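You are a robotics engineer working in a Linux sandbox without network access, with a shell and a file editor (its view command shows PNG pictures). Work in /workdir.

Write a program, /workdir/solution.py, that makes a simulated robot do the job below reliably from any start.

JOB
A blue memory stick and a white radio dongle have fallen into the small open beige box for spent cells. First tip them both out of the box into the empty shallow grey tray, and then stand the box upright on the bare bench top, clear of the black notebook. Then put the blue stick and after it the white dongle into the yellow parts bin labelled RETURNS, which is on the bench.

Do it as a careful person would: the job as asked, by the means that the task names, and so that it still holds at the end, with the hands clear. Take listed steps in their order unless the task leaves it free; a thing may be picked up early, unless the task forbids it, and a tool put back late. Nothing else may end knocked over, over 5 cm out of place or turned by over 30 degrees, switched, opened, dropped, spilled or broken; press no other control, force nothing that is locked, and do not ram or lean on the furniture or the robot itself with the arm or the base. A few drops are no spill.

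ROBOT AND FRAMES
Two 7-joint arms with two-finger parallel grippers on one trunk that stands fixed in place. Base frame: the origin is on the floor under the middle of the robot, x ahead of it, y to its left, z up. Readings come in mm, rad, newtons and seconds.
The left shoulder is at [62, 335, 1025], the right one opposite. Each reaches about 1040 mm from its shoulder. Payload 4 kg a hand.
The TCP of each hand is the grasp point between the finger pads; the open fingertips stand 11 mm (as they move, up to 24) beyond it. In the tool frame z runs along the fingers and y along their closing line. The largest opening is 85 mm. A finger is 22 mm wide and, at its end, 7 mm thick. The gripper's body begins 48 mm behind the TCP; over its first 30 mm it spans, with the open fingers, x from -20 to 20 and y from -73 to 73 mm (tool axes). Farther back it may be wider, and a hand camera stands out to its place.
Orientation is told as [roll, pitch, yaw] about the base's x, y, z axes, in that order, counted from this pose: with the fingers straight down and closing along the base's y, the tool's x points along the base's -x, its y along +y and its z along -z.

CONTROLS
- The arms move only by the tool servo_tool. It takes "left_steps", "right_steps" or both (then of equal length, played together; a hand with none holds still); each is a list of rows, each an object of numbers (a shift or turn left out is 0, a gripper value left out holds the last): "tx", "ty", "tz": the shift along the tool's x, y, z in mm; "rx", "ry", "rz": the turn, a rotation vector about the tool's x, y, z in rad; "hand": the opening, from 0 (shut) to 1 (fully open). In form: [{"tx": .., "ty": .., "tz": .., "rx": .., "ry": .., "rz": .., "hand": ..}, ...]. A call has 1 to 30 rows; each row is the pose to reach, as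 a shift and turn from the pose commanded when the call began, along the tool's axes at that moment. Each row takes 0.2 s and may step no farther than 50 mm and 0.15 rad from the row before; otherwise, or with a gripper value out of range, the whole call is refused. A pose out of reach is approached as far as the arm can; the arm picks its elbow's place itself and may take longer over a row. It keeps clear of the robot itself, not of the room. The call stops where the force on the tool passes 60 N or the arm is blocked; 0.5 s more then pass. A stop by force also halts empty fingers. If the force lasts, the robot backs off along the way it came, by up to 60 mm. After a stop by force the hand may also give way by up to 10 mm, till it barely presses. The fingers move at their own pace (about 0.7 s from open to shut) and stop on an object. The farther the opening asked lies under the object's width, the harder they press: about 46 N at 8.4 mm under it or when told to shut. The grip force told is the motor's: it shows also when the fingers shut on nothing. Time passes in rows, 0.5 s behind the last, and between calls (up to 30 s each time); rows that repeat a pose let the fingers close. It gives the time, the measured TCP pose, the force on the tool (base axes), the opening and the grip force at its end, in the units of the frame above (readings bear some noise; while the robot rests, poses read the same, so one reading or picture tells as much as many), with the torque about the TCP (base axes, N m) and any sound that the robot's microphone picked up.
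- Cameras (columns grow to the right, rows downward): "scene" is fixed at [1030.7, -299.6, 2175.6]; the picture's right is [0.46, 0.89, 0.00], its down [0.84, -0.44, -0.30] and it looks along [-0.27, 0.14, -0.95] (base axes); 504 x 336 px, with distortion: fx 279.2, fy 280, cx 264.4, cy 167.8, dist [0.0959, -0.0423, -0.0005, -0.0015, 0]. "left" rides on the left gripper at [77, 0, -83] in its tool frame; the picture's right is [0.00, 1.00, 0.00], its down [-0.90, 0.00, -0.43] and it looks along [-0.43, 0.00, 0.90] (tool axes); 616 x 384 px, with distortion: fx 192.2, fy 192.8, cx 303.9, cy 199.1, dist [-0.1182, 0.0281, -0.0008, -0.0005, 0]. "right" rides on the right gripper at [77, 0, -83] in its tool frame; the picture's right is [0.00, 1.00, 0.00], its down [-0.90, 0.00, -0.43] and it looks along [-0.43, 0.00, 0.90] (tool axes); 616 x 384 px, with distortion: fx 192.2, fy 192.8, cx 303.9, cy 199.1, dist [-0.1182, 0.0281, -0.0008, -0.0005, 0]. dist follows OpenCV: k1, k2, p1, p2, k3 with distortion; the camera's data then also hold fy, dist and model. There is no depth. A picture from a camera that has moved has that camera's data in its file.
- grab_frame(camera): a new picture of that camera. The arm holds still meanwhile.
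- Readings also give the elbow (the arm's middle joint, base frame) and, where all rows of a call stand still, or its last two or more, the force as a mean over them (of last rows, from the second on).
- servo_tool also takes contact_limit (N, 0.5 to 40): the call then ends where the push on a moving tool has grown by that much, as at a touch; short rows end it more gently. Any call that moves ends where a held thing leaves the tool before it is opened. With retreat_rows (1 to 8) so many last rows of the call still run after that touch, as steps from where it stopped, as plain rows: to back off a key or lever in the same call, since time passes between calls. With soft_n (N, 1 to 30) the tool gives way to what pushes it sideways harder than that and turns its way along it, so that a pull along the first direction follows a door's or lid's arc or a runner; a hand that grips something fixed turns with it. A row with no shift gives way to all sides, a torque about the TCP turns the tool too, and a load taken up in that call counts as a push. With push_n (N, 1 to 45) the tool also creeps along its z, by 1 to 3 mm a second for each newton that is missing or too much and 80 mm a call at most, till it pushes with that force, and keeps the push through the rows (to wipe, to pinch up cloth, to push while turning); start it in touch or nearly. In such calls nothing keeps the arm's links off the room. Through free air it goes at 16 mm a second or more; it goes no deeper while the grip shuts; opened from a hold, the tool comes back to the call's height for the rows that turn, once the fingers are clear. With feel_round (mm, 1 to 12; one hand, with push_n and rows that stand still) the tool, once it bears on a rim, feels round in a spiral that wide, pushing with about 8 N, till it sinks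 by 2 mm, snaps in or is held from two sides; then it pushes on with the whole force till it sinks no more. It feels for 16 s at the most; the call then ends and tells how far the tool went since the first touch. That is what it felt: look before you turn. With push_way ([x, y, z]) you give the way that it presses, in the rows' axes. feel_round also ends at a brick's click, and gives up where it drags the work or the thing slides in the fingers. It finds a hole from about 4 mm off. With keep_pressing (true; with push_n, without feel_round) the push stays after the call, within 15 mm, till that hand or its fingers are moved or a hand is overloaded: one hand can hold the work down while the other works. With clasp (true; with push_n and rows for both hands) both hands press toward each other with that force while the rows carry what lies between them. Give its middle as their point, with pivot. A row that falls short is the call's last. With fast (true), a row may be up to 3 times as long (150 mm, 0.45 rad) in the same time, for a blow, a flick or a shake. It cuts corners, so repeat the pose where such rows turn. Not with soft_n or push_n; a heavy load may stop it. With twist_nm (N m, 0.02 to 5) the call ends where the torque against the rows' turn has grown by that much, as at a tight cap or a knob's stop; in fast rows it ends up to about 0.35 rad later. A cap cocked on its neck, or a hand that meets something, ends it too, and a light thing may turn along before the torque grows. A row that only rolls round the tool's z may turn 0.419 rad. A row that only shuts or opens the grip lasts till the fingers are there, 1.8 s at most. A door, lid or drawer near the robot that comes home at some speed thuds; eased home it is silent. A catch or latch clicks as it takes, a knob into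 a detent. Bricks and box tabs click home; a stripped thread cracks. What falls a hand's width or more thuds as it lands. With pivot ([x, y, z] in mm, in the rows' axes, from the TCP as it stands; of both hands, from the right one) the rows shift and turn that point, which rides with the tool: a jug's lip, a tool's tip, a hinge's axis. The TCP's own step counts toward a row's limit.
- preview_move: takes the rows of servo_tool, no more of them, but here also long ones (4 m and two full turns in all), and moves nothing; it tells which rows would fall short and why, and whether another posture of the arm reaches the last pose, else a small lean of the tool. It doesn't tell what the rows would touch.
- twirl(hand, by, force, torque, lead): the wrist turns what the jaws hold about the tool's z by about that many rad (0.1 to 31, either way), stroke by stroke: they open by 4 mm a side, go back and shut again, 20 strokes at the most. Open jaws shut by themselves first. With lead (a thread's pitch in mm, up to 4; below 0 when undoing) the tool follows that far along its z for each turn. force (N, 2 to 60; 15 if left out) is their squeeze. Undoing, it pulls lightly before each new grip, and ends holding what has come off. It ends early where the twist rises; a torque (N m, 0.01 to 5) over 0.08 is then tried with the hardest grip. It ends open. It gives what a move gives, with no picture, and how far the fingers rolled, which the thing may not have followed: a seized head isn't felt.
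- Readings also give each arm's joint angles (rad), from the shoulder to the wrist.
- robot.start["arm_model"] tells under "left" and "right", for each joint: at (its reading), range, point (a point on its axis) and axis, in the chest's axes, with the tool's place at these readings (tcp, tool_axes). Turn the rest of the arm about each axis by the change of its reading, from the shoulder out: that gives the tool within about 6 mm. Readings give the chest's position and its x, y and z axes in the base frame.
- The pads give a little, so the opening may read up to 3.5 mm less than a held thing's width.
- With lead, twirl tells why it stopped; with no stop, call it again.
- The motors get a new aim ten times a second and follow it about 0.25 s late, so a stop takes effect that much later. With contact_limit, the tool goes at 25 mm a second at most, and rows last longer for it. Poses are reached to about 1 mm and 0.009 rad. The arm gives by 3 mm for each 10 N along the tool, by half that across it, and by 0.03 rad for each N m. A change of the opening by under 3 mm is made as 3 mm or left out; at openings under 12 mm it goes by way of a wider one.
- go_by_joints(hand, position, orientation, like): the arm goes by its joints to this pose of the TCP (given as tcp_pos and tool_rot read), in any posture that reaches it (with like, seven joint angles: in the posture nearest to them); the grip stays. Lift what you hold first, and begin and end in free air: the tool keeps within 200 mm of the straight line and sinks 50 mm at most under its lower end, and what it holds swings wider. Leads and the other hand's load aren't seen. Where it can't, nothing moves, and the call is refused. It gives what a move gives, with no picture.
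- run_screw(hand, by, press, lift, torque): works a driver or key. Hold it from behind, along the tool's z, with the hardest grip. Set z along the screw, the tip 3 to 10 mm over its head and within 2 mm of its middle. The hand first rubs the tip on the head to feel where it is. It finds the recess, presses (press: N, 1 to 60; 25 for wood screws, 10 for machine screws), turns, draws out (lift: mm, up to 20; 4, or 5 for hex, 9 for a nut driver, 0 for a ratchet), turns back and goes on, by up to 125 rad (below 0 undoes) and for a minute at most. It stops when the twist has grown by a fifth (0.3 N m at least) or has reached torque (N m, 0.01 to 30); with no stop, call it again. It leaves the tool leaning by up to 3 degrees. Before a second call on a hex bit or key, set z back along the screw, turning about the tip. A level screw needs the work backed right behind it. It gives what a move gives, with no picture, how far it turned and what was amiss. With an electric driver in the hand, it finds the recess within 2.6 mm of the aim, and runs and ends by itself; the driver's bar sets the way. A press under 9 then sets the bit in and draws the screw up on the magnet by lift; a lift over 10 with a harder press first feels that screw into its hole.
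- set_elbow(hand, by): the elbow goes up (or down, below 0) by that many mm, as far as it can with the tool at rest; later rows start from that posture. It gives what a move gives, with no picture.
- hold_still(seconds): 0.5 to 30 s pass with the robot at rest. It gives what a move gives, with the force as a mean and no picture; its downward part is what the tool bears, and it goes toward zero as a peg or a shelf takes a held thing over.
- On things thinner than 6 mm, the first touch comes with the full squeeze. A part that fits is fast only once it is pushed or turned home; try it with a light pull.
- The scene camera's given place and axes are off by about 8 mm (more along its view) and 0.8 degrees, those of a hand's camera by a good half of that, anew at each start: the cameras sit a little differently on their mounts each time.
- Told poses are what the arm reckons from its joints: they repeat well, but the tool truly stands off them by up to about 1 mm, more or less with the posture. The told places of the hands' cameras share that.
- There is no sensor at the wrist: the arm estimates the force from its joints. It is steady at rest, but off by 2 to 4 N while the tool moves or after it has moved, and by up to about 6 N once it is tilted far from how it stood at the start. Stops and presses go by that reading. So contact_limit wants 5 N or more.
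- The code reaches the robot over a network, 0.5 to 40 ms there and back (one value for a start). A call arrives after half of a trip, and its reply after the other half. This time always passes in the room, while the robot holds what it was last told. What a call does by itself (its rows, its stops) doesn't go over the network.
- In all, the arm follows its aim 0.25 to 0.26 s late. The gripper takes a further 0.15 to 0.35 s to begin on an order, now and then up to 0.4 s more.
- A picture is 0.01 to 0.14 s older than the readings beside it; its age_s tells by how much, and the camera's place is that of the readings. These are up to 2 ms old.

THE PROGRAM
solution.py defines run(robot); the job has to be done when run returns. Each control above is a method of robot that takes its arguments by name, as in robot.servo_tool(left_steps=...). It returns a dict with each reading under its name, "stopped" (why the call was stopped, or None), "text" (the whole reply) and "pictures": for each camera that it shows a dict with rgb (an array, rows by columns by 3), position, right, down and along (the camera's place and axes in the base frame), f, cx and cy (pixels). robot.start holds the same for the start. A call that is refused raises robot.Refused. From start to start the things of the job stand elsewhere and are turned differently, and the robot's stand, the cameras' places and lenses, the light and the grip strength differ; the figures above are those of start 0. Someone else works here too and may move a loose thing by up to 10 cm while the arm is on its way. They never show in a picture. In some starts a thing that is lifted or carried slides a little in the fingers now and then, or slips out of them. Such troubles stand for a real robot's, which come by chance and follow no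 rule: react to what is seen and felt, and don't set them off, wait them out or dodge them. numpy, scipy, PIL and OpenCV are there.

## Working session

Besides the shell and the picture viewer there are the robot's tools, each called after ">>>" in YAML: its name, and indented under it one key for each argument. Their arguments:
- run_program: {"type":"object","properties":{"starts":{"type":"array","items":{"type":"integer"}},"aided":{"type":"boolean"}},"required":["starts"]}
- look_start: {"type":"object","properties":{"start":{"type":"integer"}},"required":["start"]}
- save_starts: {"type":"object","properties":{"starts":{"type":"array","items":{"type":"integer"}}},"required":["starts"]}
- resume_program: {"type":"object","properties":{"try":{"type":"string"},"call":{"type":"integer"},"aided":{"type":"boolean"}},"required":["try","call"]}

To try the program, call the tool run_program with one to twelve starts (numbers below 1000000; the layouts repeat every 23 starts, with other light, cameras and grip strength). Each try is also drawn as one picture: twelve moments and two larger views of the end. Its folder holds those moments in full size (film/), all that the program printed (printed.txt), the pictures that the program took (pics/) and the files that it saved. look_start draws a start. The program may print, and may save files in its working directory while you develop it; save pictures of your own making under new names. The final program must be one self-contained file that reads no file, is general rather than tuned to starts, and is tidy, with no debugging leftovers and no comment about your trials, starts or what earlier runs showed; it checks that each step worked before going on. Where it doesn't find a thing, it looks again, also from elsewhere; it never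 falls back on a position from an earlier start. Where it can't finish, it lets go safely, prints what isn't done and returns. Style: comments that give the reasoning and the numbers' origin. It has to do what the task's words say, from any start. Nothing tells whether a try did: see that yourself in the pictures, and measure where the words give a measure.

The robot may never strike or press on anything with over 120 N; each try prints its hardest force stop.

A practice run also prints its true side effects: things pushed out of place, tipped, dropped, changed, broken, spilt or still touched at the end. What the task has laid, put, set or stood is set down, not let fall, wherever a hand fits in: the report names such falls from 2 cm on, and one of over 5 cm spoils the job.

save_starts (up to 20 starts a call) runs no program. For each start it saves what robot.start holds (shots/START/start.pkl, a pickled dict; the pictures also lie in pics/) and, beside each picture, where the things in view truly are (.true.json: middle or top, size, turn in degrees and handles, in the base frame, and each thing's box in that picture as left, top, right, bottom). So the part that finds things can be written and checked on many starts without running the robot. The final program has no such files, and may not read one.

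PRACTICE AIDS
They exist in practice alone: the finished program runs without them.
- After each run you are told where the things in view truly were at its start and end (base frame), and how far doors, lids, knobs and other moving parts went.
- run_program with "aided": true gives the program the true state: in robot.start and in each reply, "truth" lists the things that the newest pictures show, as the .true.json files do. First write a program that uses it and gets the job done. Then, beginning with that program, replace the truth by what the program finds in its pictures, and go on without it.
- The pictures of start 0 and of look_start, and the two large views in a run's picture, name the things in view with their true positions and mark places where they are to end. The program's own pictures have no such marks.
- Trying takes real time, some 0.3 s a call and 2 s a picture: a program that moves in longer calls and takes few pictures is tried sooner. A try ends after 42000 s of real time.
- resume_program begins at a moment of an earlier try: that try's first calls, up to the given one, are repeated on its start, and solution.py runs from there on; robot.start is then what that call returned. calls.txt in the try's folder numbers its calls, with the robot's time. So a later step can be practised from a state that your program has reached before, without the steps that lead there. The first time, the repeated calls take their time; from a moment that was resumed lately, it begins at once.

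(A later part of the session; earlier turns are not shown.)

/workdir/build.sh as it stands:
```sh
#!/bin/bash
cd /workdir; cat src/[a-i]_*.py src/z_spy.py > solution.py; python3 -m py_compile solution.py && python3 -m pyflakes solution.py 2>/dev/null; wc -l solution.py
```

```bash
cd /workdir && cat src/d_plan.py src/e_camera.py src/f_things.py
```

```text
# ---------------------------------------------------------------------------------------------
# Choosing a pinch on the stick or the dongle
# ---------------------------------------------------------------------------------------------
def solid(pose, size):
    """An obstacle: a block round the origin of `pose`."""
    return inverse(pose), np.asarray(size) / 2


def pinches(name, pose, ground, blocks):
    """Pinches from above as (merit, room, tool pose, opening, width), the best first. `room` is
    the least gap that the fingers keep while they come down and while they shut."""
    size = BODY[name]
    up = int(np.argmax(np.abs(pose[2, :3])))
    found = []
    for across in {0, 1, 2} - {up}:
        along = 3 - up - across
        heading = np.degrees(np.arctan2(pose[1, across], pose[0, across])) - 90
        flat = level(*pose[:3, 3], heading)
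        width = np.ptp(apply(inverse(flat) @ pose, corners(size))[:, 1])
        axis = apply(inverse(flat) @ pose, np.eye(3)[along])
        slope = axis[2] / axis[0]
        # A pinch across a slanting axis meets only edges; one from end to end meets the plug.
        flaw = 8 * abs(pose[2, across]) + (1.5 if across == 0 else 0)
        for opening in width + np.array([4.0, 6.0, 9.0, 13.0]):
            reach = (opening - width) / 2 + FINGER[1]
            sweep = np.vstack([skin((FINGER[0], reach, 0), (0, side * (width + reach) / 2, z), 2.4)
                               for side in (-1, 1) for z in (0, 7, 14)])
            for offset in np.arange(-1, 1.01, 0.125) * (size[along] / 2 + 1):
                inward = np.clip(offset, 4 - size[along] / 2, size[along] / 2 - 4)
                top = pose[2, 3] + slope * inward + size[up] / 2
                for tips in {max(ground + 1.8, top - depth) for depth in (12.0, 7.0, 5.0)}:
                    place = flat @ shift(offset, 0, tips - pose[2, 3])
                    room = min((opening - width) / 2, clearances([place], sweep, blocks)[0])
                    merit = (min(room, 2.0) * 2 + min(room, 5.0) + 0.6 * min(top - tips, 7.0)
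                             - 0.008 * offset ** 2 - 0.03 * abs(offset) - flaw)
                    grasp = place @ shift(z=tip_length(width)) @ DOWN
                    found.append((merit, room, grasp, opening, width))
    return sorted(found, key=lambda pinch: -pinch[0])


# ---------------------------------------------------------------------------------------------
# The hands' cameras
# ---------------------------------------------------------------------------------------------
WIDEST = 2.3        # tangent of the widest angle for which the lens model is trusted

# Edges of the open gripper as its camera sees them, measured in the tool frame: start and end,
# with the brighter side on the left. The other half of the gripper is their mirror image.
GRIPPER_EDGES = np.array([
    [[11, 43.85, 4], [11, 43.85, -24]], [[-11, 42.85, -24], [-11, 42.85, 4]],       # pad's sides
    [[-6, 42.5, 9.8], [8, 42.5, 9.8]],                                              # pad's end
    [[11, 49.3, -24], [11, 49.3, -4]], [[11, 45, -27.3], [11, 48, -27.3]],          # finger
    [[11, 1, -51.4], [11, 7, -49.8]], [[11, 9, -49.6], [11, 14, -49.6]],            # palm
    [[10, 15.25, -49.5], [10, 15.25, -51.3]], [[10, 16.5, -51.8], [10, 19.5, -53.35]]])


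class View:
    """A picture and the pose of the camera that took it."""

    def __init__(self, picture, pose):
        self.pose = pose
        self.focal = np.array([picture["f"], picture.get("fy", picture["f"])], float)
        self.centre = np.array([picture["cx"], picture["cy"]], float)
        self.lens = np.array(picture.get("dist", [0] * 5), float)
        self.rgb = np.asarray(picture["rgb"], np.float32)
        # Edges are judged on a log scale, which is the same in any light; the 8 keeps down the
        # grain of black things.
        self.shade = np.log(self.rgb.mean(2) + 8)
        self.clear = np.ones(self.shade.shape, np.float32)

    def project(self, points):
        """Pixels of points; those behind the camera fall outside the picture."""
        local = (np.asarray(points, float) - self.pose[:3, 3]) @ self.pose[:3, :3]
        across = np.hypot(local[..., 0], local[..., 1])
        depth = np.maximum(local[..., 2], across / WIDEST + 1e-9)
        x, y = local[..., 0] / depth, local[..., 1] / depth
        k1, k2, p1, p2, k3 = self.lens
        r2 = x * x + y * y
        gain = 1 + r2 * (k1 + r2 * (k2 + r2 * k3))
        bent = [x * gain + 2 * p1 * x * y + p2 * (r2 + 2 * x * x),
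                y * gain + 2 * p2 * x * y + p1 * (r2 + 2 * y * y)]
        return np.stack(bent, -1) * self.focal + self.centre

    def rays(self, pixels):
        """Unit directions through these pixels."""
        bent = (np.asarray(pixels, float).reshape(-1, 1, 2) - self.centre) / self.focal
        flat = cv2.undistortPointsIter(bent, np.eye(3), self.lens, None, None,
                                       (cv2.TERM_CRITERIA_COUNT, 30, 0))[:, 0]
        local = np.c_[flat, np.ones(len(flat))]
        return local / np.linalg.norm(local, axis=1, keepdims=True) @ self.pose[:3, :3].T

    def hide(self, points, margin):
        """Rules out what lies behind the hull of these points, and `margin` pixels round it."""
        hull = cv2.convexHull(self.project(points).round().astype(np.int32))
        cv2.fillConvexPoly(self.clear, hull, 0)
        cv2.polylines(self.clear, [hull], True, 0, 2 * margin)

    def hide_hand(self, pose, opening):
        """Rules out the camera's own hand: the palm (from 45 mm back) and each finger."""
        own = hand_points(opening)
        own = own[(own[:, 2] > -85) & (np.abs(own[:, 0]) < 25)]
        palm = own[:, 2] < -45
        for part in (palm, own[:, 1] > 38 * palm, -own[:, 1] > 38 * palm):
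            self.hide(apply(pose, own[part]), 4)

    def read(self, image, points):
        return sample(image, self.project(points))

    def sees(self, points):
        return self.read(self.clear, points) > 0.99

    def astride(self, image, edges, count, width):
        """The image's values `width` pixels to the left and to the right of `count` places on
        each edge, left and right as on a map, for one who walks along the edge."""
        share = (np.arange(count)[:, None] + 0.5) / count
        places = edges[:, :1] + share * (edges[:, 1:] - edges[:, :1])
        pixels = self.project(places)
        ahead = self.project(places + 0.01 * (edges[:, 1:] - edges[:, :1])) - pixels
        left = ahead[..., ::-1] * [1, -1] / (np.linalg.norm(ahead, axis=-1, keepdims=True) + 1e-9)
        return sample(image, np.array([pixels + width * left, pixels - width * left]))


def sample(image, pixels):
    """The image's values at these pixels; 0 outside it."""
    rows = np.asarray(pixels, np.float32).reshape(-1, pixels.shape[-2], 2)
    return cv2.remap(image, rows, None, cv2.INTER_LINEAR).reshape(pixels.shape[:-1] + image.shape[2:])


def grid(middle, half, step):
    """Points of a level rectangle round `middle`, as a map with x along its rows."""
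    x, y = np.meshgrid(*[np.arange(-h, h + step / 2, step) for h in np.broadcast_to(half, 2)])
    return np.stack([x, y, 0 * x], -1) + middle


def climb(score, steps, start=None, precision=0.02):
    """The numbers at which `score` is highest, and that score; `steps` are the first steps."""
    start = np.zeros(len(steps)) if start is None else start
    for scale in (1.0, 0.4):
        simplex = start + scale * np.vstack([np.zeros(len(steps)), np.diag(steps)])
        best = optimize.minimize(lambda x: -score(x), start, method="Nelder-Mead", options={
            "initial_simplex": simplex, "xatol": precision, "fatol": np.inf,
            "maxfev": 80 * len(steps)})
        start = best.x
    return best.x, -best.fun


def calibrate(pictures, told):
    """The camera's true pose in the tool frame, from the told one and from pictures taken with
    the gripper open. In their mean the room fades and the gripper stands out as a target."""
    view = View(pictures[0], told)
    mean = np.mean([View(picture, told).shade for picture in pictures], 0)
    edges = np.vstack([GRIPPER_EDGES, GRIPPER_EDGES[:, ::-1] * [1, -1, 1]])
    pivot = shift(0, 0, -30)    # turning about the gripper's middle keeps shifts and turns apart

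    def mount(x):
        return pivot @ nudge(np.r_[x[:3], x[3:] / 30]) @ inverse(pivot) @ told

    def contrast(x):
        view.pose = mount(x)
        left, right = view.astride(image, edges, 8, width)
        return np.mean(np.tanh((left - right) * (left * right > 0)))

    shifts = itertools.product(np.arange(-15, 16, 3.0), repeat=3)
    width, image = 3.0, cv2.GaussianBlur(mean, None, 2.0)
    best = max((np.r_[offset, 0, 0, 0] for offset in shifts), key=contrast)
    for width in (3.0, 1.5, 1.0, 1.0):
        image = cv2.GaussianBlur(mean, None, 0.6 * width)
        best, score = climb(contrast, [width / 2] * 3 + [width / 6] * 3, best)
    return mount(best), score


# ---------------------------------------------------------------------------------------------
# Finding the bench, the tray, the box, the notebook and the bin. A search covers the level
# rectangle `middle` +- `half`, and gives a pose or None.
# ---------------------------------------------------------------------------------------------
def outline(size, inset, gap):
    """Points along the four straight sides of a thing's top, and their outward normals."""
    points, normals = [], []
    for along, across in ((0, 1), (1, 0)):
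        for side in (-1, 1):
            span = size[along] / 2 - 7         # short of the rounded corners
            for place in np.linspace(-span, span, int(2 * span / gap)):
                normals.append(side * np.eye(3)[across])
                points.append(place * np.eye(3)[along] + [0, 0, size[2]]
                              + (size[across] / 2 - inset) * normals[-1])
    return np.array(points), np.array(normals)


def sharpness(view, points):
    """How finely a view shows level ground at these points: 1 at 300 mm straight below it."""
    offset = view.pose[:3, 3] - points
    return (view.sees(points) * 300 * offset[..., 2] / (offset ** 2).sum(-1)).astype(np.float32)


def bench_height(views, middle, half):
    """The height at which the views, redrawn on a level plane, agree best in their fine grain."""
    def agreement(height):
        plane = grid([*middle, height], half, 3.0)
        grain = []
        for view in views:
            drawn = view.read(view.shade, plane)
            fine = cv2.GaussianBlur(drawn, None, 1) - cv2.GaussianBlur(drawn, None, 3)
            grain.append(np.tanh(fine / 0.01) * view.sees(plane))
        return sum((a * b).mean() for a, b in itertools.combinations(grain, 2))
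    return max(np.arange(820.0, 1000.0, 3.0), key=agreement)


def rectangles(views, size, foot, middle, half, count):
    """The poses at which the outline of a thing's top shows best, each with the share of it."""
    step = 2.0
    plane = grid([*middle, foot + size[2]], np.add(half, size[0] * 0.6), step)
    field, total = 0, 0.3
    for view in views:
        rise_y, rise_x = np.gradient(cv2.GaussianBlur(view.read(view.shade, plane), None, 0.8))
        # Squared, a gradient is the same for edges of either sign and for both sides of a line,
        # while those of clutter cancel out. Above 2 % a step, a stronger edge counts no more.
        squared = (rise_x + 1j * rise_y) ** 2
        weight = cv2.erode(sharpness(view, plane), np.ones((5, 5))) ** 2
        field, total = field + weight * squared / (np.abs(squared) + 0.02 ** 2), total + weight
    spectrum = fft.fft2(field / total, [fft.next_fast_len(n) for n in plane.shape[:2]])
    points, normals = outline(size, 1.0, 1.0)
    yaws = np.arange(0, 180, 250 / size[0])         # a step moves the corners by about 2 mm
    scores = []
    for yaw in yaws:
        column, row = (apply(turn("z", yaw), points)[:, :2] / step).round().astype(int).T
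        pattern = np.zeros(spectrum.shape, np.complex64)
        np.add.at(pattern, (row, column), (apply(turn("z", yaw), normals) @ [1, 1j, 0]) ** 2)
        score = fft.ifft2(spectrum * fft.fft2(pattern).conj()).real / len(points)
        scores.append(score[:plane.shape[0], :plane.shape[1]].astype(np.float32))
    best, turned = np.max(scores, 0), yaws[np.argmax(scores, 0)]
    best[(np.abs(plane[..., :2] - middle) > half).any(-1)] = 0
    peaks = np.argwhere((best == ndimage.maximum_filter(best, 9)) & (best > 0))
    return [(level(*plane[r, c, :2], foot, turned[r, c]), best[r, c])
            for r, c in sorted(peaks, key=lambda peak: -best[tuple(peak)])[:count]]


def fit_rim(views, size, pose, leaning=False):
    """The pose near this one at which a thin bright rim shows best, and how well (0 to 1)."""
    points, normals = outline(size, 1.2, 3.0)
    probes = np.array([points, points - 3 * normals, points + 3 * normals])
    images = [cv2.merge([cv2.GaussianBlur(view.shade, None, 0.7), view.clear]) for view in views]
    top = shift(z=size[2])

    def moved(x):
        return pose @ top @ nudge(np.r_[x[:3], np.r_[x[4:], 0, 0][:2] / 50, x[3] / 50]) @ inverse(top)

    def match(x):
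        seen = np.array([v.read(image, apply(moved(x), probes)) for v, image in zip(views, images)])
        (rim, inner, outer), weight = seen[..., 0].transpose(1, 0, 2), seen[..., 1].min(1) ** 8
        ridge = (np.tanh((rim - inner) / 0.15) + np.tanh((rim - outer) / 0.15)) / 2
        return (ridge * weight).sum() / max(weight.sum(), len(points) / 2)

    count = 6 if leaning else 4
    shifts = itertools.product(np.arange(-5, 6, 2.5), repeat=3)
    start = max((np.r_[offset, np.zeros(count - 3)] for offset in shifts), key=match)
    best, score = climb(match, [1.5] * count, start)
    return moved(best), score


def fit_back_wall(view, pose):
    """The box's pose, and how well it shows (0 to 1), from a close view of its back wall. The
    box may have slid by up to 26 mm in the plane of the pads, and swung a little."""
    x, y, z = BOX / [2, 2, 1]
    # Foot and corners are rounded, so the outline lies a little within the box's size.
    foot, rim = [[-x, y - 8, 2], [-x, 8 - y, 2]], [[-x, 8 - y, z], [-x, y - 8, z]]
    side = np.array([[5 - x, y - 1.1, z - 6], [5 - x, y - 1.1, 6]])
    edges = np.array([foot, side, rim, side[::-1] * [1, -1, 1]])
    image = cv2.GaussianBlur(np.log(view.rgb + 8), None, 1.0)
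    middle = shift(-x, 0, z / 2)

    def moved(change):
        six = [change[0], 0, change[1], 0, np.radians(change[2]), 0]
        return pose @ middle @ nudge(six) @ inverse(middle)

    def match(changes, width=2.0):
        """The wall differs from what lies outside its edges, and is even within them."""
        placed = np.vstack([apply(moved(change), edges) for change in changes])
        (inner, outer), (deeper, _) = (view.astride(image, placed, 10, k * width) for k in (1, 3))
        step, rest = (np.linalg.norm(inner - other, axis=-1) for other in (outer, deeper))
        score = (np.tanh(step / 0.4) - np.tanh(rest / 1.5)).reshape(len(changes), -1).mean(1)
        return score - (np.asarray(changes)[:, 2] / 15) ** 2

    shifts = np.arange(-26, 27, 1.5)
    changes = np.array(list(itertools.product(shifts, shifts, [0])))
    fits = [climb(lambda change: match([change])[0], [1.5, 1.5, 2], start)
            for start in changes[np.argsort(-match(changes, 3.0))[:5]]]
    best, score = max(fits, key=lambda fit: fit[1])
    return moved(best), score


def tint(views, points, bench):
    """The log colour at these points against that of the bench round them."""
    around = grid([*points.mean(0)[:2], bench], 170, 10).reshape(-1, 3)
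    ratios = [np.zeros((0, 3))]
    for view in views:
        if view.sees(around).any():
            usual = np.median(view.read(view.rgb, around)[view.sees(around)], 0)
            ratios.append(np.log((view.read(view.rgb, points) + 8) / (usual + 8))[view.sees(points)])
    ratios = np.vstack(ratios)
    return np.median(ratios, 0) if len(ratios) else np.zeros(3)


def find_tray(views, bench, middle, half):
    """The tray's floor is a plain grey, about a third lighter than the bench."""
    found = []
    for pose, share in rectangles(views, TRAY, bench, middle, half, 4):
        floor = grid([0, 0, TRAY_FLOOR], TRAY[:2] / 2 - 15, 5).reshape(-1, 3)
        colour = tint(views, apply(pose, floor), bench)
        if share > 0.35 and -0.1 < colour.mean() < 0.65 and np.ptp(colour) < 0.2:
            pose, rim = fit_rim(views, TRAY, pose)
            found.append((share + rim - abs(colour.mean() - 0.3), pose))
    score, pose = max(found, key=lambda f: f[0], default=(0, None))
    return pose if score > 0.55 else None


def find_box(views, bench, middle, half):
    """The upright box, on the bench or on the notebook, by its bright rim."""
    found = [fit_rim(views, BOX, pose) for foot in (bench, bench + NOTEBOOK[2])
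             for pose, _ in rectangles(views, BOX, foot, middle, half, 2)]
    pose, score = max(found, key=lambda f: f[1], default=(None, 0))
    return pose if score > 0.42 else None


def find_notebook(views, bench, middle, half):
    """The notebook is hardly darker than the bench, but of a warmer hue."""
    images = [cv2.merge([cv2.GaussianBlur(np.log((v.rgb[..., 0] + 8) / (v.rgb[..., 2] + 8)), None, 2),
                         v.clear]) for v in views]
    points, normals = outline(NOTEBOOK, 0, 5)
    found = []
    for pose, share in rectangles(views, NOTEBOOK, bench, middle, half, 16):
        probes = apply(pose, [points - 8 * normals, points + 8 * normals])
        seen = np.array([view.read(image, probes) for view, image in zip(views, images)])
        (inner, outer), weight = seen[..., 0].transpose(1, 0, 2), seen[..., 1].min(1)
        warmer = (np.tanh((inner - outer) / 0.03) * weight).sum() / (weight.sum() + 1)
        found.append((share + warmer, pose))
    score, pose = max(found, key=lambda f: f[0], default=(0, None))
    return pose if score > 0.6 else None


def bin_faces():
    """The outlines of the bin's floor and walls, cut fine enough to follow the lens's bending.
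    The bin narrows by 4 mm a side toward its foot."""
    x, y, z = BIN / [2, 2, 1] - [1, 0.5, 0]
    left = np.array([[4 - x, y - 4, 0], [x - 4, y - 4, 0], [x, y, z], [2 - x, y, z],
                     [-x, y - 2, BIN_FRONT]])
    right = left * [1, -1, 1]
    faces = [left, right] + [np.array([left[i], left[j], right[j], right[i]])
                             for i, j in ((0, 1), (1, 2), (4, 0))]
    return [np.linspace(f, np.roll(f, -1, 0), 8, False, axis=1).reshape(-1, 3) for f in faces]


def yellowness(view):
    """1 on yellow and on what yellow encloses, -1 elsewhere, and 0 where the view is blocked."""
    red, green, blue = cv2.GaussianBlur(view.rgb, None, 0.8).transpose(2, 0, 1)
    # This share is about 0.55 on the bin, 0.25 on cardboard and 0 on grey things.
    yellow = (np.minimum(red, green) - blue) / (np.maximum(red, green) + 20) > 0.33
    return np.where(ndimage.binary_fill_holes(yellow), view.clear, -view.clear)


def fit_bin(views, guesses):
    """The pose, near one of the guesses, at which the bin's shape covers most that is yellow and
    least that is not. With it come that gain and the area covered, both in pixels."""
    images, faces = [yellowness(view) for view in views], bin_faces()

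    def cover(pose):
        gain = area = 0.0
        for view, image in zip(views, images):
            mask = np.zeros(image.shape, np.uint8)
            for face in faces:
                sixteenths = (16 * view.project(apply(pose, face))).astype(np.int32)
                cv2.fillPoly(mask, [sixteenths], 1, cv2.LINE_8, 4)
            gain += cv2.countNonZero(mask) * cv2.mean(image, mask)[0]
            area += cv2.countNonZero(mask) * cv2.mean(view.clear, mask)[0]
        return gain, area

    def refined(guess):
        best, _ = climb(lambda x: cover(guess @ level(x[0], x[1], 0, x[2]))[0], [12, 12, 8], None, 0.3)
        return guess @ level(best[0], best[1], 0, best[2])

    pose = max(map(refined, guesses), key=cover)
    return pose, *cover(pose)


def find_bin(views, bench, middle, half):
    """Space inside the bin looks yellow from everywhere; that gives a first guess of its place."""
    planes = [grid([*middle, bench + z], np.add(half, 140), 4) for z in (5, 60)]
    votes = np.array([view.read(yellowness(view), np.array(planes)) for view in views])
    blobs, count = ndimage.label(votes.sum((0, 1)) > 0.6 * np.abs(votes).sum((0, 1)) + 0.5)
    if not count:
        return None
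    place = planes[0][blobs == 1 + np.argmax(np.bincount(blobs.ravel())[1:])].mean(0)
    pose, gain, area = fit_bin(views, [level(*place[:2], bench, yaw) for yaw in range(0, 360, 45)])
    return pose if gain > max(0.85 * area, 4000) else None


def bare_bench(views, bench, notebook):
    """A map of the bench round the notebook: its points, and each one's distance from anything
    that is not bare bench. Bare bench is even in at least a quarter of the views (the patterns of
    glare move from view to view), and it adjoins the notebook, unlike the floor or other tables."""
    step = 1.5
    plane = grid([*notebook[:2, 3], bench], (330, 480), step)
    even = seen = 0
    for view in views:
        drawn = cv2.GaussianBlur(view.read(view.shade, plane), None, 1.2)
        usable = cv2.erode(sharpness(view, plane), np.ones((9, 9))) > 0.2
        slope = ndimage.maximum_filter(np.hypot(*np.gradient(drawn)), 3)
        even, seen = even + usable * (slope < 0.028), seen + usable
    marks, _ = ndimage.label(4 * even <= seen, np.ones((3, 3)))
    specks = np.bincount(marks.ravel()) < 60
    off_notebook = gaps(plane, [block(notebook, NOTEBOOK)])
    free = ((marks == 0) | specks[marks]) & (off_notebook > 3)
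    room = ndimage.distance_transform_edt(np.pad(free, 1))[1:-1, 1:-1] * step
    areas, _ = ndimage.label(room > 20)
    adjoining = np.isin(areas, areas[(areas > 0) & (off_notebook < 30)])
    return plane, room * (ndimage.distance_transform_edt(~adjoining) * step < 20)
```

```bash
cd /workdir && cat src/g_items.py src/z_spy.py lg.py dev.py mont.py
```

```text
# ---------------------------------------------------------------------------------------------
# Finding the stick and the dongle. They may lie flat, on edge, or aslant on something.
# ---------------------------------------------------------------------------------------------
# The faces of a block by its `corners`, each anticlockwise from outside; the -x face comes first.
FACES = np.array([[0, 1, 3, 2], [4, 6, 7, 5], [0, 4, 5, 1],
                  [2, 3, 7, 6], [0, 2, 6, 4], [1, 5, 7, 3]])


def plug_corners(name, end=1):
    return corners(PLUG[name], (end * (BODY[name][0] + PLUG[name][0]) / 2, 0, 0))


def disc(width):
    return cv2.getStructuringElement(cv2.MORPH_ELLIPSE, (width, width))


def blueness(view):
    """Blue's excess over the other colours, in units of the room's brightness. The room is
    mostly grey, so its median colour gives the white balance."""
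    pixels = view.rgb[view.clear > 0] + 8
    usual = np.median(pixels / pixels[:, 1:2], 0) * np.median(pixels[:, 1])
    red, green, blue = ((cv2.GaussianBlur(view.rgb, None, 0.6) + 8) / usual).transpose(2, 0, 1)
    return np.clip(blue - 1.15 * np.maximum(red, green), 0, 0.6)


def paleness(view):
    """The weakest of the three colours: high on white, low on grey, blue and yellow alike."""
    return cv2.GaussianBlur(view.rgb, None, 0.6).min(2) + 8


def whiteness(view, near):
    """The excess of paleness over the ground round a place, in units of the ground's. What is
    wider than 30 mm, as glare is, counts as ground."""
    points, pale = grid(near, 35, 1.5).reshape(-1, 3), paleness(view)
    if view.sees(points).sum() < 200:
        return 0 * pale
    width = int(30 * view.focal[0] / np.linalg.norm(near - view.pose[:3, 3])) | 1
    broad = cv2.morphologyEx(cv2.GaussianBlur(pale, None, 2), cv2.MORPH_OPEN, disc(width))
    usual, top = np.percentile(view.read(pale, points)[view.sees(points)], [55, 96]).tolist()
    return np.clip(np.minimum(pale, top) / np.maximum(broad, usual) - 1.05, 0, 2)


def face_sums(view, running, shapes, faces):
    """The sums of an image over each face that is turned to the camera. `running` holds the
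    image's running sums along its rows, so a walk round a face's edges adds up its inside."""
    starts = view.project(shapes)[:, faces]
    sides = np.roll(starts, -1, 2) - starts
    places = starts[..., None, :] + sides[..., None, :] * (np.arange(12)[:, None] + 0.5) / 12
    places = np.clip(places - [0.5, 0], 0, np.subtract(running.shape[1::-1], 1))
    values = sample(running, places.reshape(len(shapes), -1, 2)).reshape(*places.shape[:-1], -1)
    facing = ((starts + sides / 2)[..., 0] * sides[..., 1]).sum(2) < 0
    return -(values.mean(3) * sides[..., 1:]).sum(2) * facing[..., None]


def fit_item(name, views, images, weights, near, ground):
    """The pose at which an item's faces, each with a level of its own, best explain the images
    of its colour, and how strongly it shows there. `weights` is 0 where it may be hidden."""
    running = []
    for view, image, weight in zip(views, images, weights):
        layers = cv2.GaussianBlur(np.dstack([image * weight, weight]).astype(np.float32), None, 0.6)
        rows = np.cumsum(layers, 1)
        # Counted from the item's own column, the sums stay small and smooth round it.
        running.append(rows - rows[:, [int(np.clip(view.project(near)[0], 0, rows.shape[1] - 1))]])
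    shape = np.vstack([corners(BODY[name] - 0.6), plug_corners(name)])  # less its rounded edges
    faces = FACES if name == "stick" else np.vstack([FACES, FACES[1:] + 8])

    def placed(x):
        """x holds shifts along x and y, the lowest corner's height, and yaw, slope and roll."""
        axes = Rotation.from_euler("ZYX", x[:, 3:], degrees=True).as_matrix()
        points = shape @ axes.transpose(0, 2, 1)
        middle = np.c_[near[:2] + x[:, :2], ground + 0.3 + x[:, 2] - points[:, :8, 2].min(1)]
        return points + middle[:, None], axes, middle

    def sums(x):
        points = placed(x)[0]
        return np.array([face_sums(v, r, points, faces) for v, r in zip(views, running)]).T

    def cost(x):
        colour, area = np.maximum(sums(x.T), 0)
        # Most often an item rests on a face; that decides where the pictures hardly do.
        lean, lift = np.hypot(x[4], wrap(x[5], 90)), np.maximum(np.abs(x[2]) - 1, 0)
        doubt = 0.02 * np.tanh(lean / 10) + 0.02 * np.tanh(lift / 3)
        return -(np.minimum(colour, 2 * area) ** 2 / (area + 15)).sum((0, 2)) * (1 - doubt)

    resting = [[(-1.5, 1.5), (-2, 2), (roll - 2, roll + 2)] for roll in (0, 90)]
    aslant = [[(-1.5, 15), (-40, 40), (roll - 50, roll + 50)] for roll in (0, 90)]
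    headings = [(-10, 190)] if name == "stick" else [(-10, 190), (170, 370)]
    fits = [optimize.differential_evolution(
        cost, [(-22, 22), (-22, 22), lifts, yaws, slopes, rolls], popsize=10, maxiter=80, tol=5e-4,
        recombination=0.9, seed=0, polish=False, vectorized=True, updating="deferred")
        for yaws in headings for lifts, slopes, rolls in resting + aslant]
    best = min(fits, key=lambda fit: fit.fun).x[None]
    _, axes, middle = placed(best)
    colour, area = sums(best)[:, :6].sum((1, 2, 3))
    return frame(middle[0], axes[0]), colour / (area + 50)


def strongest_patch(views, images, plane, allowed):
    """Where most of the images, redrawn on a plane of 1.5 mm cells, show a bright patch that is
    between 4 and 30 mm wide."""
    drawn = []
    for view, image in zip(views, images):
        wide = cv2.morphologyEx(view.read(image, plane), cv2.MORPH_OPEN, np.ones((3, 3)))
        patches = cv2.morphologyEx(wide, cv2.MORPH_TOPHAT, disc(21)) * view.sees(plane)
        drawn.append(cv2.GaussianBlur(patches, None, 6))
    votes = np.sqrt(np.maximum(drawn, 0)).sum(0) * allowed
    return plane[np.unravel_index(np.argmax(votes), votes.shape)]


def find_items(views, area, half):
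    """The poses, by name, of the items within `half` of `area`, a frame on the ground."""
    local = grid([0, 0, 8], np.add(half, 30), 1.5)
    plane, allowed = apply(area, local), (np.abs(local[..., :2]) <= half).all(-1)
    views = [view for view in copy.deepcopy(views) if view.sees(plane)[allowed].any()]
    if not views:
        return {}
    found, blues = {}, [blueness(view) for view in views]

    # Either item may lie under the other, so the other's colour tells nothing about it.
    near = strongest_patch(views, blues, plane, allowed)
    weights = [view.clear * ((whiteness(view, near) < 0.3) | (blue > 0.05))
               for view, blue in zip(views, blues)]
    stick, strength = fit_item("stick", views, blues, weights, near, area[2, 3])
    dbg("stick strength", strength)
    if strength > 0.15:         # about 0.55 on the stick and 0 without it
        found["stick"] = stick
        for view, end in itertools.product(views, (-1, 1)):
            view.hide(apply(stick, plug_corners("stick", end)), 1)      # its plug shines white

    pales = [np.log(paleness(view)) for view in views]
    pales = [np.maximum(pale, np.median(view.read(pale, plane)[allowed & view.sees(plane)]))
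             for view, pale in zip(views, pales)]
    near = strongest_patch(views, pales, plane, allowed)
    whites = [whiteness(view, near) for view in views]
    weights = [view.clear * (blue < 0.1) for view, blue in zip(views, blues)]
    dongle, strength = fit_item("dongle", views, whites, weights, near, area[2, 3])
    dbg("dongle strength", strength)
    if strength > 0.25:
        found["dongle"] = dongle
    return found


# ======================= development only =======================
import pickle as _pk, time as _time, traceback as _tb
class Spy:
    def __init__(s,r):
        s.r=r; s.start=r.start; s.Refused=r.Refused; s.log=[]; s.T={}; s.state={}; s.tag=''; s.n=0; s.note(r.start,'start',{})
    def note(s,rep,name,k):
        s.seen={t['name']:t for t in rep.get('truth',[])}; s.T.update(s.seen)
        if 'time_s' in rep: s.state={a:b for a,b in rep.items() if a not in('pictures','truth','text','arm_model')}
        if name!='preview_move':
            s.log.append(dict(n=getattr(s,'n',0),name=name,tag=s.tag,state=s.state,seen=s.seen,truth=dict(s.T),stopped=rep.get('stopped'),text=rep.get('text'),opts={a:b for a,b in k.items() if 'steps' not in a},
              pics={c:{a:b for a,b in p.items() if a!='rgb'} for c,p in rep['pictures'].items()}))
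        elif 'fall short' in rep['text']: s.log.append(dict(n=s.n,name=name,tag=s.tag,text=rep['text'],pics={}))
    def __getattr__(s,name):
        f=getattr(s.r,name)
        def g(**k):
            s.n+=1; rep=f(**k); s.note(rep,name,k); return rep
        return g
_run=run
def run(robot):
    global SPY
    SPY=Spy(robot); t0=_time.process_time()
    try: _run(SPY)
    finally:
        _pk.dump(SPY.log,open('log.pkl','wb')); open('notes.txt','w').write('\n'.join(NOTES)+f'\ncpu {_time.process_time()-t0:.0f}\n')
NOTES=[]
def dbg(*a):
    if 'SPY' in globals(): NOTES.append(f"[{SPY.n}] "+' '.join(str(np.round(x,2).tolist()) if isinstance(x,(np.ndarray,float,np.floating)) else str(x) for x in a))
NAMES={'box':'spent cell box','tray':'flashed board tray','bin':'parts bin','stick':'memory stick','dongle':'radio dongle','notebook':'notebook'}
def check(n,p):
    t=SPY.T.get(NAMES[n])
    if p is None: dbg('SEE',n,'none',*([t['centre']] if t else []))
    elif t is None: dbg('see',n,p[:3,3])
    elif n in BODY: dbg('see',n,p[:3,3]-t['centre'],'slope/roll',Rotation.from_matrix(p[:3,:3]).as_euler('ZYX',degrees=True)[1:].round(),t['foot_top_z'])
    else: dbg('see',n,p[:3,3]-[*t['centre'][:2],t['foot_top_z'][0]],wrap(yaw_of(p)-t['yaw']-(90 if n in('bin','notebook') else 0),360 if n=='bin' else 180))
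def check_held(p,score,a):
    t=SPY.T.get(NAMES['box'])
    dbg('held',score,a[0],*([apply(p,[0,0,30])-t['centre'],np.degrees(np.arccos(p[2,2]))-t['tilt']] if t else []))
import pickle,glob,sys,re,cv2,numpy as np
def load(d,tags=None):
    L=pickle.load(open(d+'/log.pkl','rb')); F=[f for f in sorted(glob.glob(d+'/pics/*.png')) if '/000_' not in f]; k=0
    for e in L:
        for c,p in e['pics'].items():
            if e['name']=='start': f=f'{d}/pics/000_{c}.png'
            else: f=F[k]; k+=1; assert c in f.split('/')[-1],(f,c)
            p['file']=f; p['cam']=c
            if tags is None or e['tag'] in tags: p['rgb']=cv2.imread(f)[...,::-1].copy()
    return L
if __name__=='__main__':
    for d in sys.argv[1:]:
        print('==',d)
        for e in pickle.load(open(d+'/log.pkl','rb')):
            x=[l for l in e['text'].split('\n') if not l.startswith(('time_s','left_','right_','chest','taken')) and 'joints allow' not in l]
            if x: print(e['n'],e['name'],re.sub(r'row [\d, ]{8,}','rows ',' | '.join(x))[:260])
        print(open(d+'/notes.txt').read())
import glob,lg,mont,numpy as np,cv2,time,pickle,os
exec(''.join(open(f).read() for f in sorted(glob.glob('/workdir/src/[a-i]_*.py'))))
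NAMES={'box':'spent cell box','tray':'flashed board tray','bin':'parts bin','stick':'memory stick','dongle':'radio dongle','notebook':'notebook'}
def true(e,n):
    t=e['truth'][NAMES[n]]
    if n in BODY: return level(*t['centre'],t['yaw']+90)
    return level(*t['centre'][:2],t['foot_top_z'][0],t['yaw']+(90 if n in('bin','notebook') else 0))
def hpose(e,h):
    return frame(e['state'][h+'_tcp_pos'],Rotation.from_euler('xyz',e['state'][h+'_tool_rot']).as_matrix())@DOWN
def mkview(e,h,mount):
    v=View(e['pics'][h],hpose(e,h)@mount); v.hide_hand(hpose(e,h),float(np.clip(e['state'][h+'_grip_width'],0,85))); return v
def told(e,h):
    p=e['pics'][h]; return inverse(hpose(e,h))@frame(p['position'],Rotation.from_matrix(np.array([p[k] for k in ("right","down","along")]).T).as_matrix())
RUNS=sorted(d for d in glob.glob('runs/010_*') if not d.endswith('24'))+['runs/009_start13','runs/009_start18']
np.set_printoptions(precision=2,suppress=True,linewidth=200)

NOTES=[]
def dbg(*a): NOTES.append(' '.join(str(np.round(x,2).tolist()) if isinstance(x,(np.ndarray,float,np.floating)) else str(x) for x in a))
class _S: tag=''; n=0
SPY=_S()
def check(*a): pass
def check_held(*a): pass
class Mock:
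    Refused=KeyError
    def __init__(s,st): s.start=st
def mock(e):
    j=Job(Mock(dict(e['state']))); j.bench=910
    j.places={n:true(e,n) for n in SIZES}; return j
def survey_views(d,L=None):
    L=L or lg.load(d,tags=['survey']); j=Job(Mock(L[0]['state'])); sh={h:[(e['pics'][h],hpose(e,h),85.) for e in L if e['tag']=='survey' and h in e['pics']] for h in SIDE}
    for h in SIDE: j.mount_camera(h,sh[h])
    return j,[j.view(h,*s) for h in SIDE for s in sh[h]]
import json
def layout(s):
    S=pickle.load(open(f'shots/{s}/start.pkl','rb')); T={}
    for f in glob.glob(f'shots/{s}/**/*.true.json',recursive=True):
        x=json.load(open(f)); x=x if isinstance(x,list) else x['things']
        T.update({t['name']:t for t in x})
    return dict(state={k:v for k,v in S.items() if k!='pictures'},truth=T)
import cv2,sys,numpy as np
def mont(files,out,cols,scale=1,crop=None,labels=None):
    ims=[]
    for i,f in enumerate(files):
        im=cv2.imread(f) if isinstance(f,str) else f.copy()
        if crop: im=im[crop[1]:crop[3],crop[0]:crop[2]]
        im=cv2.resize(im,None,fx=scale,fy=scale,interpolation=cv2.INTER_CUBIC if scale>1 else cv2.INTER_AREA)
        if labels: cv2.putText(im,str(labels[i]),(4,16),0,0.55,(0,255,255),1,cv2.LINE_AA)
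        ims.append(im)
    h=max(i.shape[0] for i in ims);w=max(i.shape[1] for i in ims)
    rows=(len(ims)+cols-1)//cols
    M=np.zeros((rows*h,cols*w,3),np.uint8)
    for i,im in enumerate(ims): M[i//cols*h:i//cols*h+im.shape[0],i%cols*w:i%cols*w+im.shape[1]]=im
    cv2.imwrite(out,M)
```

```bash
cd /workdir && ./build.sh
```

```text
1488 solution.py
```

>>> run_program:
  starts: [26,29,30,32]
  aided: true

```text
start 26: the program ran to its end; ended at 395 s after 218 calls; force stops 0; side effects: none; picture: runs/012_start26/film.png
truly, at the start (base frame, mm): spent cell box middle [480.0, 200.0, 953.0], turned 0.0 degrees; flashed board tray middle [398.0, 31.0, 917.0], turned 20.0 degrees; bench top top [630.0, -90.0, 910.0], turned -90.0 degrees; parts bin middle [428.0, -172.0, 972.0], turned 60.0 degrees; radio dongle middle [476.0, 200.0, 939.0], turned -90.0 degrees; notebook middle [490.0, 210.0, 916.0], turned -90.0 degrees; case lid middle [645.0, -150.0, 945.0], turned -90.0 degrees; field case middle [645.0, -150.0, 927.0], turned -90.0 degrees; pen middle [630.0, 30.0, 915.0], turned -78.0 degrees
truly, at the end (base frame, mm): spent cell box middle [448.0, 414.0, 940.0], turned -44.0 degrees; flashed board tray middle [398.0, 31.0, 917.0], turned 20.0 degrees; bench top top [630.0, -90.0, 910.0], turned -90.0 degrees; memory stick middle [452.0, -162.0, 918.0], turned 11.0 degrees; parts bin middle [428.0, -172.0, 972.0], turned 60.0 degrees; radio dongle middle [402.0, -174.0, 918.0], turned 10.0 degrees; soldering iron middle [670.0, -571.0, 949.0], turned -90.0 degrees; microfibre cloth middle [563.0, 658.0, 921.0], its own corners [[453.0, 751.0, 922.0], [468.0, 554.0, 921.0], [666.0, 568.0, 921.0], [651.0, 765.0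, 921.0]], 100% lying open; radio board middle [682.0, 442.0, 918.0], turned -88.0 degrees; iron rest middle [670.0, -588.0, 937.0], turned -90.0 degrees; notebook middle [490.0, 210.0, 916.0], turned -90.0 degrees; radio board middle [682.0, 368.0, 918.0], turned -93.0 degrees; blank board tray middle [710.0, 405.0, 917.0], turned -90.0 degrees; iron cord middle [732.0, -506.0, 917.0]; mug middle [750.0, 590.0, 967.0], turned 110.0 degrees; radio board middle [739.0, 442.0, 918.0], turned -89.0 degrees
truly, parts that move: flash button slides from 0 (shut) to 2 (open) mm: -0 at the start, -0 to -0 on the way, -0 at the end
Setback: the left arm was stopped: stopped in row 7 (left hand): the arm was blocked (arm near the robot's body); the commanded pose is now the measured one. 60
Setback: stick and dongle are not both in the tray. 74
Setback: the left arm fell short of its aim. 80
done

start 29: the program ran to its end; ended at 289 s after 164 calls; force stops 0; side effects: none; picture: runs/012_start29/film.png
truly, at the start (base frame, mm): spent cell box middle [480.0, 200.0, 953.0], turned 0.0 degrees; flashed board tray middle [530.0, -42.0, 917.0], turned 95.0 degrees; bench top top [630.0, -90.0, 910.0], turned -90.0 degrees; parts bin middle [441.0, -273.0, 972.0], turned 64.0 degrees; radio dongle middle [476.0, 200.0, 939.0], turned -90.0 degrees; notebook middle [490.0, 210.0, 916.0], turned -90.0 degrees; case lid middle [645.0, -150.0, 945.0], turned -90.0 degrees; field case middle [645.0, -150.0, 927.0], turned -90.0 degrees; pen middle [630.0, 30.0, 915.0], turned -78.0 degrees
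truly, at the end (base frame, mm): spent cell box middle [466.0, 414.0, 940.0], turned -45.0 degrees; flashed board tray middle [530.0, -42.0, 917.0], turned 96.0 degrees; bench top top [630.0, -90.0, 910.0], turned -90.0 degrees; memory stick middle [487.0, -262.0, 918.0], turned -90.0 degrees; parts bin middle [441.0, -273.0, 972.0], turned 64.0 degrees; radio dongle middle [459.0, -318.0, 918.0], turned -140.0 degrees; soldering iron middle [670.0, -571.0, 949.0], turned -90.0 degrees; microfibre cloth middle [563.0, 658.0, 921.0], its own corners [[453.0, 751.0, 922.0], [468.0, 554.0, 921.0], [666.0, 568.0, 921.0], [651.0, 765.0, 921.0]], 100% lying open; radio board middle [682.0, 442.0, 918.0], turned -88.0 degrees; iron rest middle [670.0, -588.0, 937.0], turned -90.0 degrees; notebook middle [490.0, 210.0, 916.0], turned -90.0 degrees; radio board middle [682.0, 368.0, 918.0], turned -93.0 degrees; blank board tray middle [710.0, 405.0, 917.0], turned -90.0 degrees; iron cord middle [732.0, -506.0, 917.0]; mug middle [750.0, 590.0, 967.0], turned 110.0 degrees; radio board middle [739.0, 442.0, 918.0], turned -89.0 degrees
truly, parts that move: flash button slides from 0 (shut) to 2 (open) mm: -0 at the start, -0 to -0 on the way, -0 at the end; sweep button slides from 0 (shut) to 2 (open) mm: -0 at the start, -0 to -0 on the way, -0 at the end; analyser switch turns from -12 (shut) to 12 (open) degrees: -12 at the start, -12 to -12 on the way, -12 at the end
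done

start 30: the program ran to its end; ended at 174 s after 104 calls; force stops 0; side effects: none; picture: runs/012_start30/film.png
truly, at the start (base frame, mm): spent cell box middle [480.0, 250.0, 953.0], turned 0.0 degrees; flashed board tray middle [511.0, 2.0, 917.0], turned -145.0 degrees; bench top top [630.0, -40.0, 910.0], turned -90.0 degrees; parts bin middle [446.0, -203.0, 972.0], turned -94.0 degrees; radio dongle middle [476.0, 250.0, 939.0], turned -90.0 degrees; notebook middle [490.0, 260.0, 916.0], turned -90.0 degrees; case lid middle [645.0, -100.0, 945.0], turned -90.0 degrees; field case middle [645.0, -100.0, 927.0], turned -90.0 degrees; pen middle [630.0, 80.0, 915.0], turned -78.0 degrees
truly, at the end (base frame, mm): spent cell box middle [594.0, 470.0, 940.0], turned -119.0 degrees; flashed board tray middle [511.0, 2.0, 917.0], turned -145.0 degrees; bench top top [630.0, -40.0, 910.0], turned -90.0 degrees; memory stick middle [519.0, 10.0, 927.0], turned -8.0 degrees; parts bin middle [446.0, -203.0, 972.0], turned -94.0 degrees; radio dongle middle [524.0, 11.0, 918.0], turned -17.0 degrees; soldering iron middle [670.0, -521.0, 949.0], turned -90.0 degrees; notebook middle [490.0, 260.0, 916.0], turned -90.0 degrees; iron rest middle [670.0, -538.0, 937.0], turned -90.0 degrees; radio board middle [682.0, 492.0, 918.0], turned -88.0 degrees; radio board middle [682.0, 418.0, 918.0], turned -93.0 degrees; microfibre cloth middle [563.0, 708.0, 921.0], its own corners [[453.0, 801.0, 922.0], [468.0, 604.0, 921.0], [666.0, 618.0, 921.0], [651.0, 815.0, 921.0]], 100% lying open; blank board tray middle [711.0, 455.0, 917.0], turned -90.0 degrees; iron cord middle [732.0, -456.0, 917.0]; radio board middle [739.0,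 492.0, 918.0], turned -89.0 degrees; radio board middle [739.0, 418.0, 918.0], turned -91.0 degrees
truly, parts that move: sweep button slides from 0 (shut) to 2 (open) mm: -0 at the start, -0 to -0 on the way, -0 at the end; analyser switch turns from -12 (shut) to 12 (open) degrees: -12 at the start, -12 to -12 on the way, -12 at the end
Setback: the box slipped out of the fingers. 82
Setback: stick and dongle are not both in the tray. 96
Setback: the left arm finds no way to a place from which to look. 99
Setback: the left arm finds no way to a place from which to look. 100
Setback: the left arm finds no way to a place from which to look. 101
NOT DONE 101 five tries at it have failed

start 32: the program ran to its end; ended at 128 s after 81 calls; force stops 0; side effects: cell box is still touched; picture: runs/012_start32/film.png
truly, at the start (base frame, mm): spent cell box middle [480.0, 150.0, 953.0], turned 0.0 degrees; flashed board tray middle [412.0, -52.0, 917.0], turned -118.0 degrees; bench top top [630.0, -140.0, 910.0], turned -90.0 degrees; parts bin middle [446.0, -484.0, 972.0], turned 23.0 degrees; radio dongle middle [476.0, 150.0, 939.0], turned -90.0 degrees; notebook middle [490.0, 160.0, 916.0], turned -90.0 degrees; case lid middle [645.0, -200.0, 945.0], turned -90.0 degrees; field case middle [645.0, -200.0, 927.0], turned -90.0 degrees; pen middle [630.0, -20.0, 915.0], turned -78.0 degrees
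truly, at the end (base frame, mm): spent cell box middle [501.0, -209.0, 979.0], turned 0.0 degrees; flashed board tray middle [412.0, -52.0, 917.0], turned -118.0 degrees; bench top top [630.0, -140.0, 910.0], turned -90.0 degrees; memory stick middle [421.0, -33.0, 918.0], turned -41.0 degrees; parts bin middle [446.0, -484.0, 972.0], turned 23.0 degrees; radio dongle middle [423.0, -69.0, 918.0], turned -49.0 degrees; case lid middle [645.0, -200.0, 945.0], turned -90.0 degrees; field case middle [645.0, -200.0, 927.0], turned -90.0 degrees; pack 09 battery plug middle [682.0, -71.0, 914.0], turned -2.0 degrees; pen middle [630.0, -20.0, 915.0], turned -78.0 degrees; bench brush middle [711.0, -264.0, 916.0], turned -90.0 degrees; battery lead middle [685.0, -44.0, 934.0]; sensor node middle [750.0, -125.0, 930.0], turned -84.0 degrees; antenna middle [769.0, -123.0, 1042.0], turned -84.0 degrees; battery pack middle [740.0, -45.0, 939.0], turned -92.0 degrees; repair board middle [780.0, -300.0, 926.0], turned -90.0 degrees
truly, parts that move: flash button slides from 0 (shut) to 2 (open) mm: -0 at the start, -0 to -0 on the way, -0 at the end
Setback: the right arm finds no way to a place from which to look. 66
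Setback: the right arm finds no way to a place from which to look. 69
Setback: the right arm finds no way to a place from which to look. 72
Setback: the right arm finds no way to a place from which to look. 75
Setback: the right arm finds no way to a place from which to look. 78
NOT DONE 78 five tries at it have failed
```

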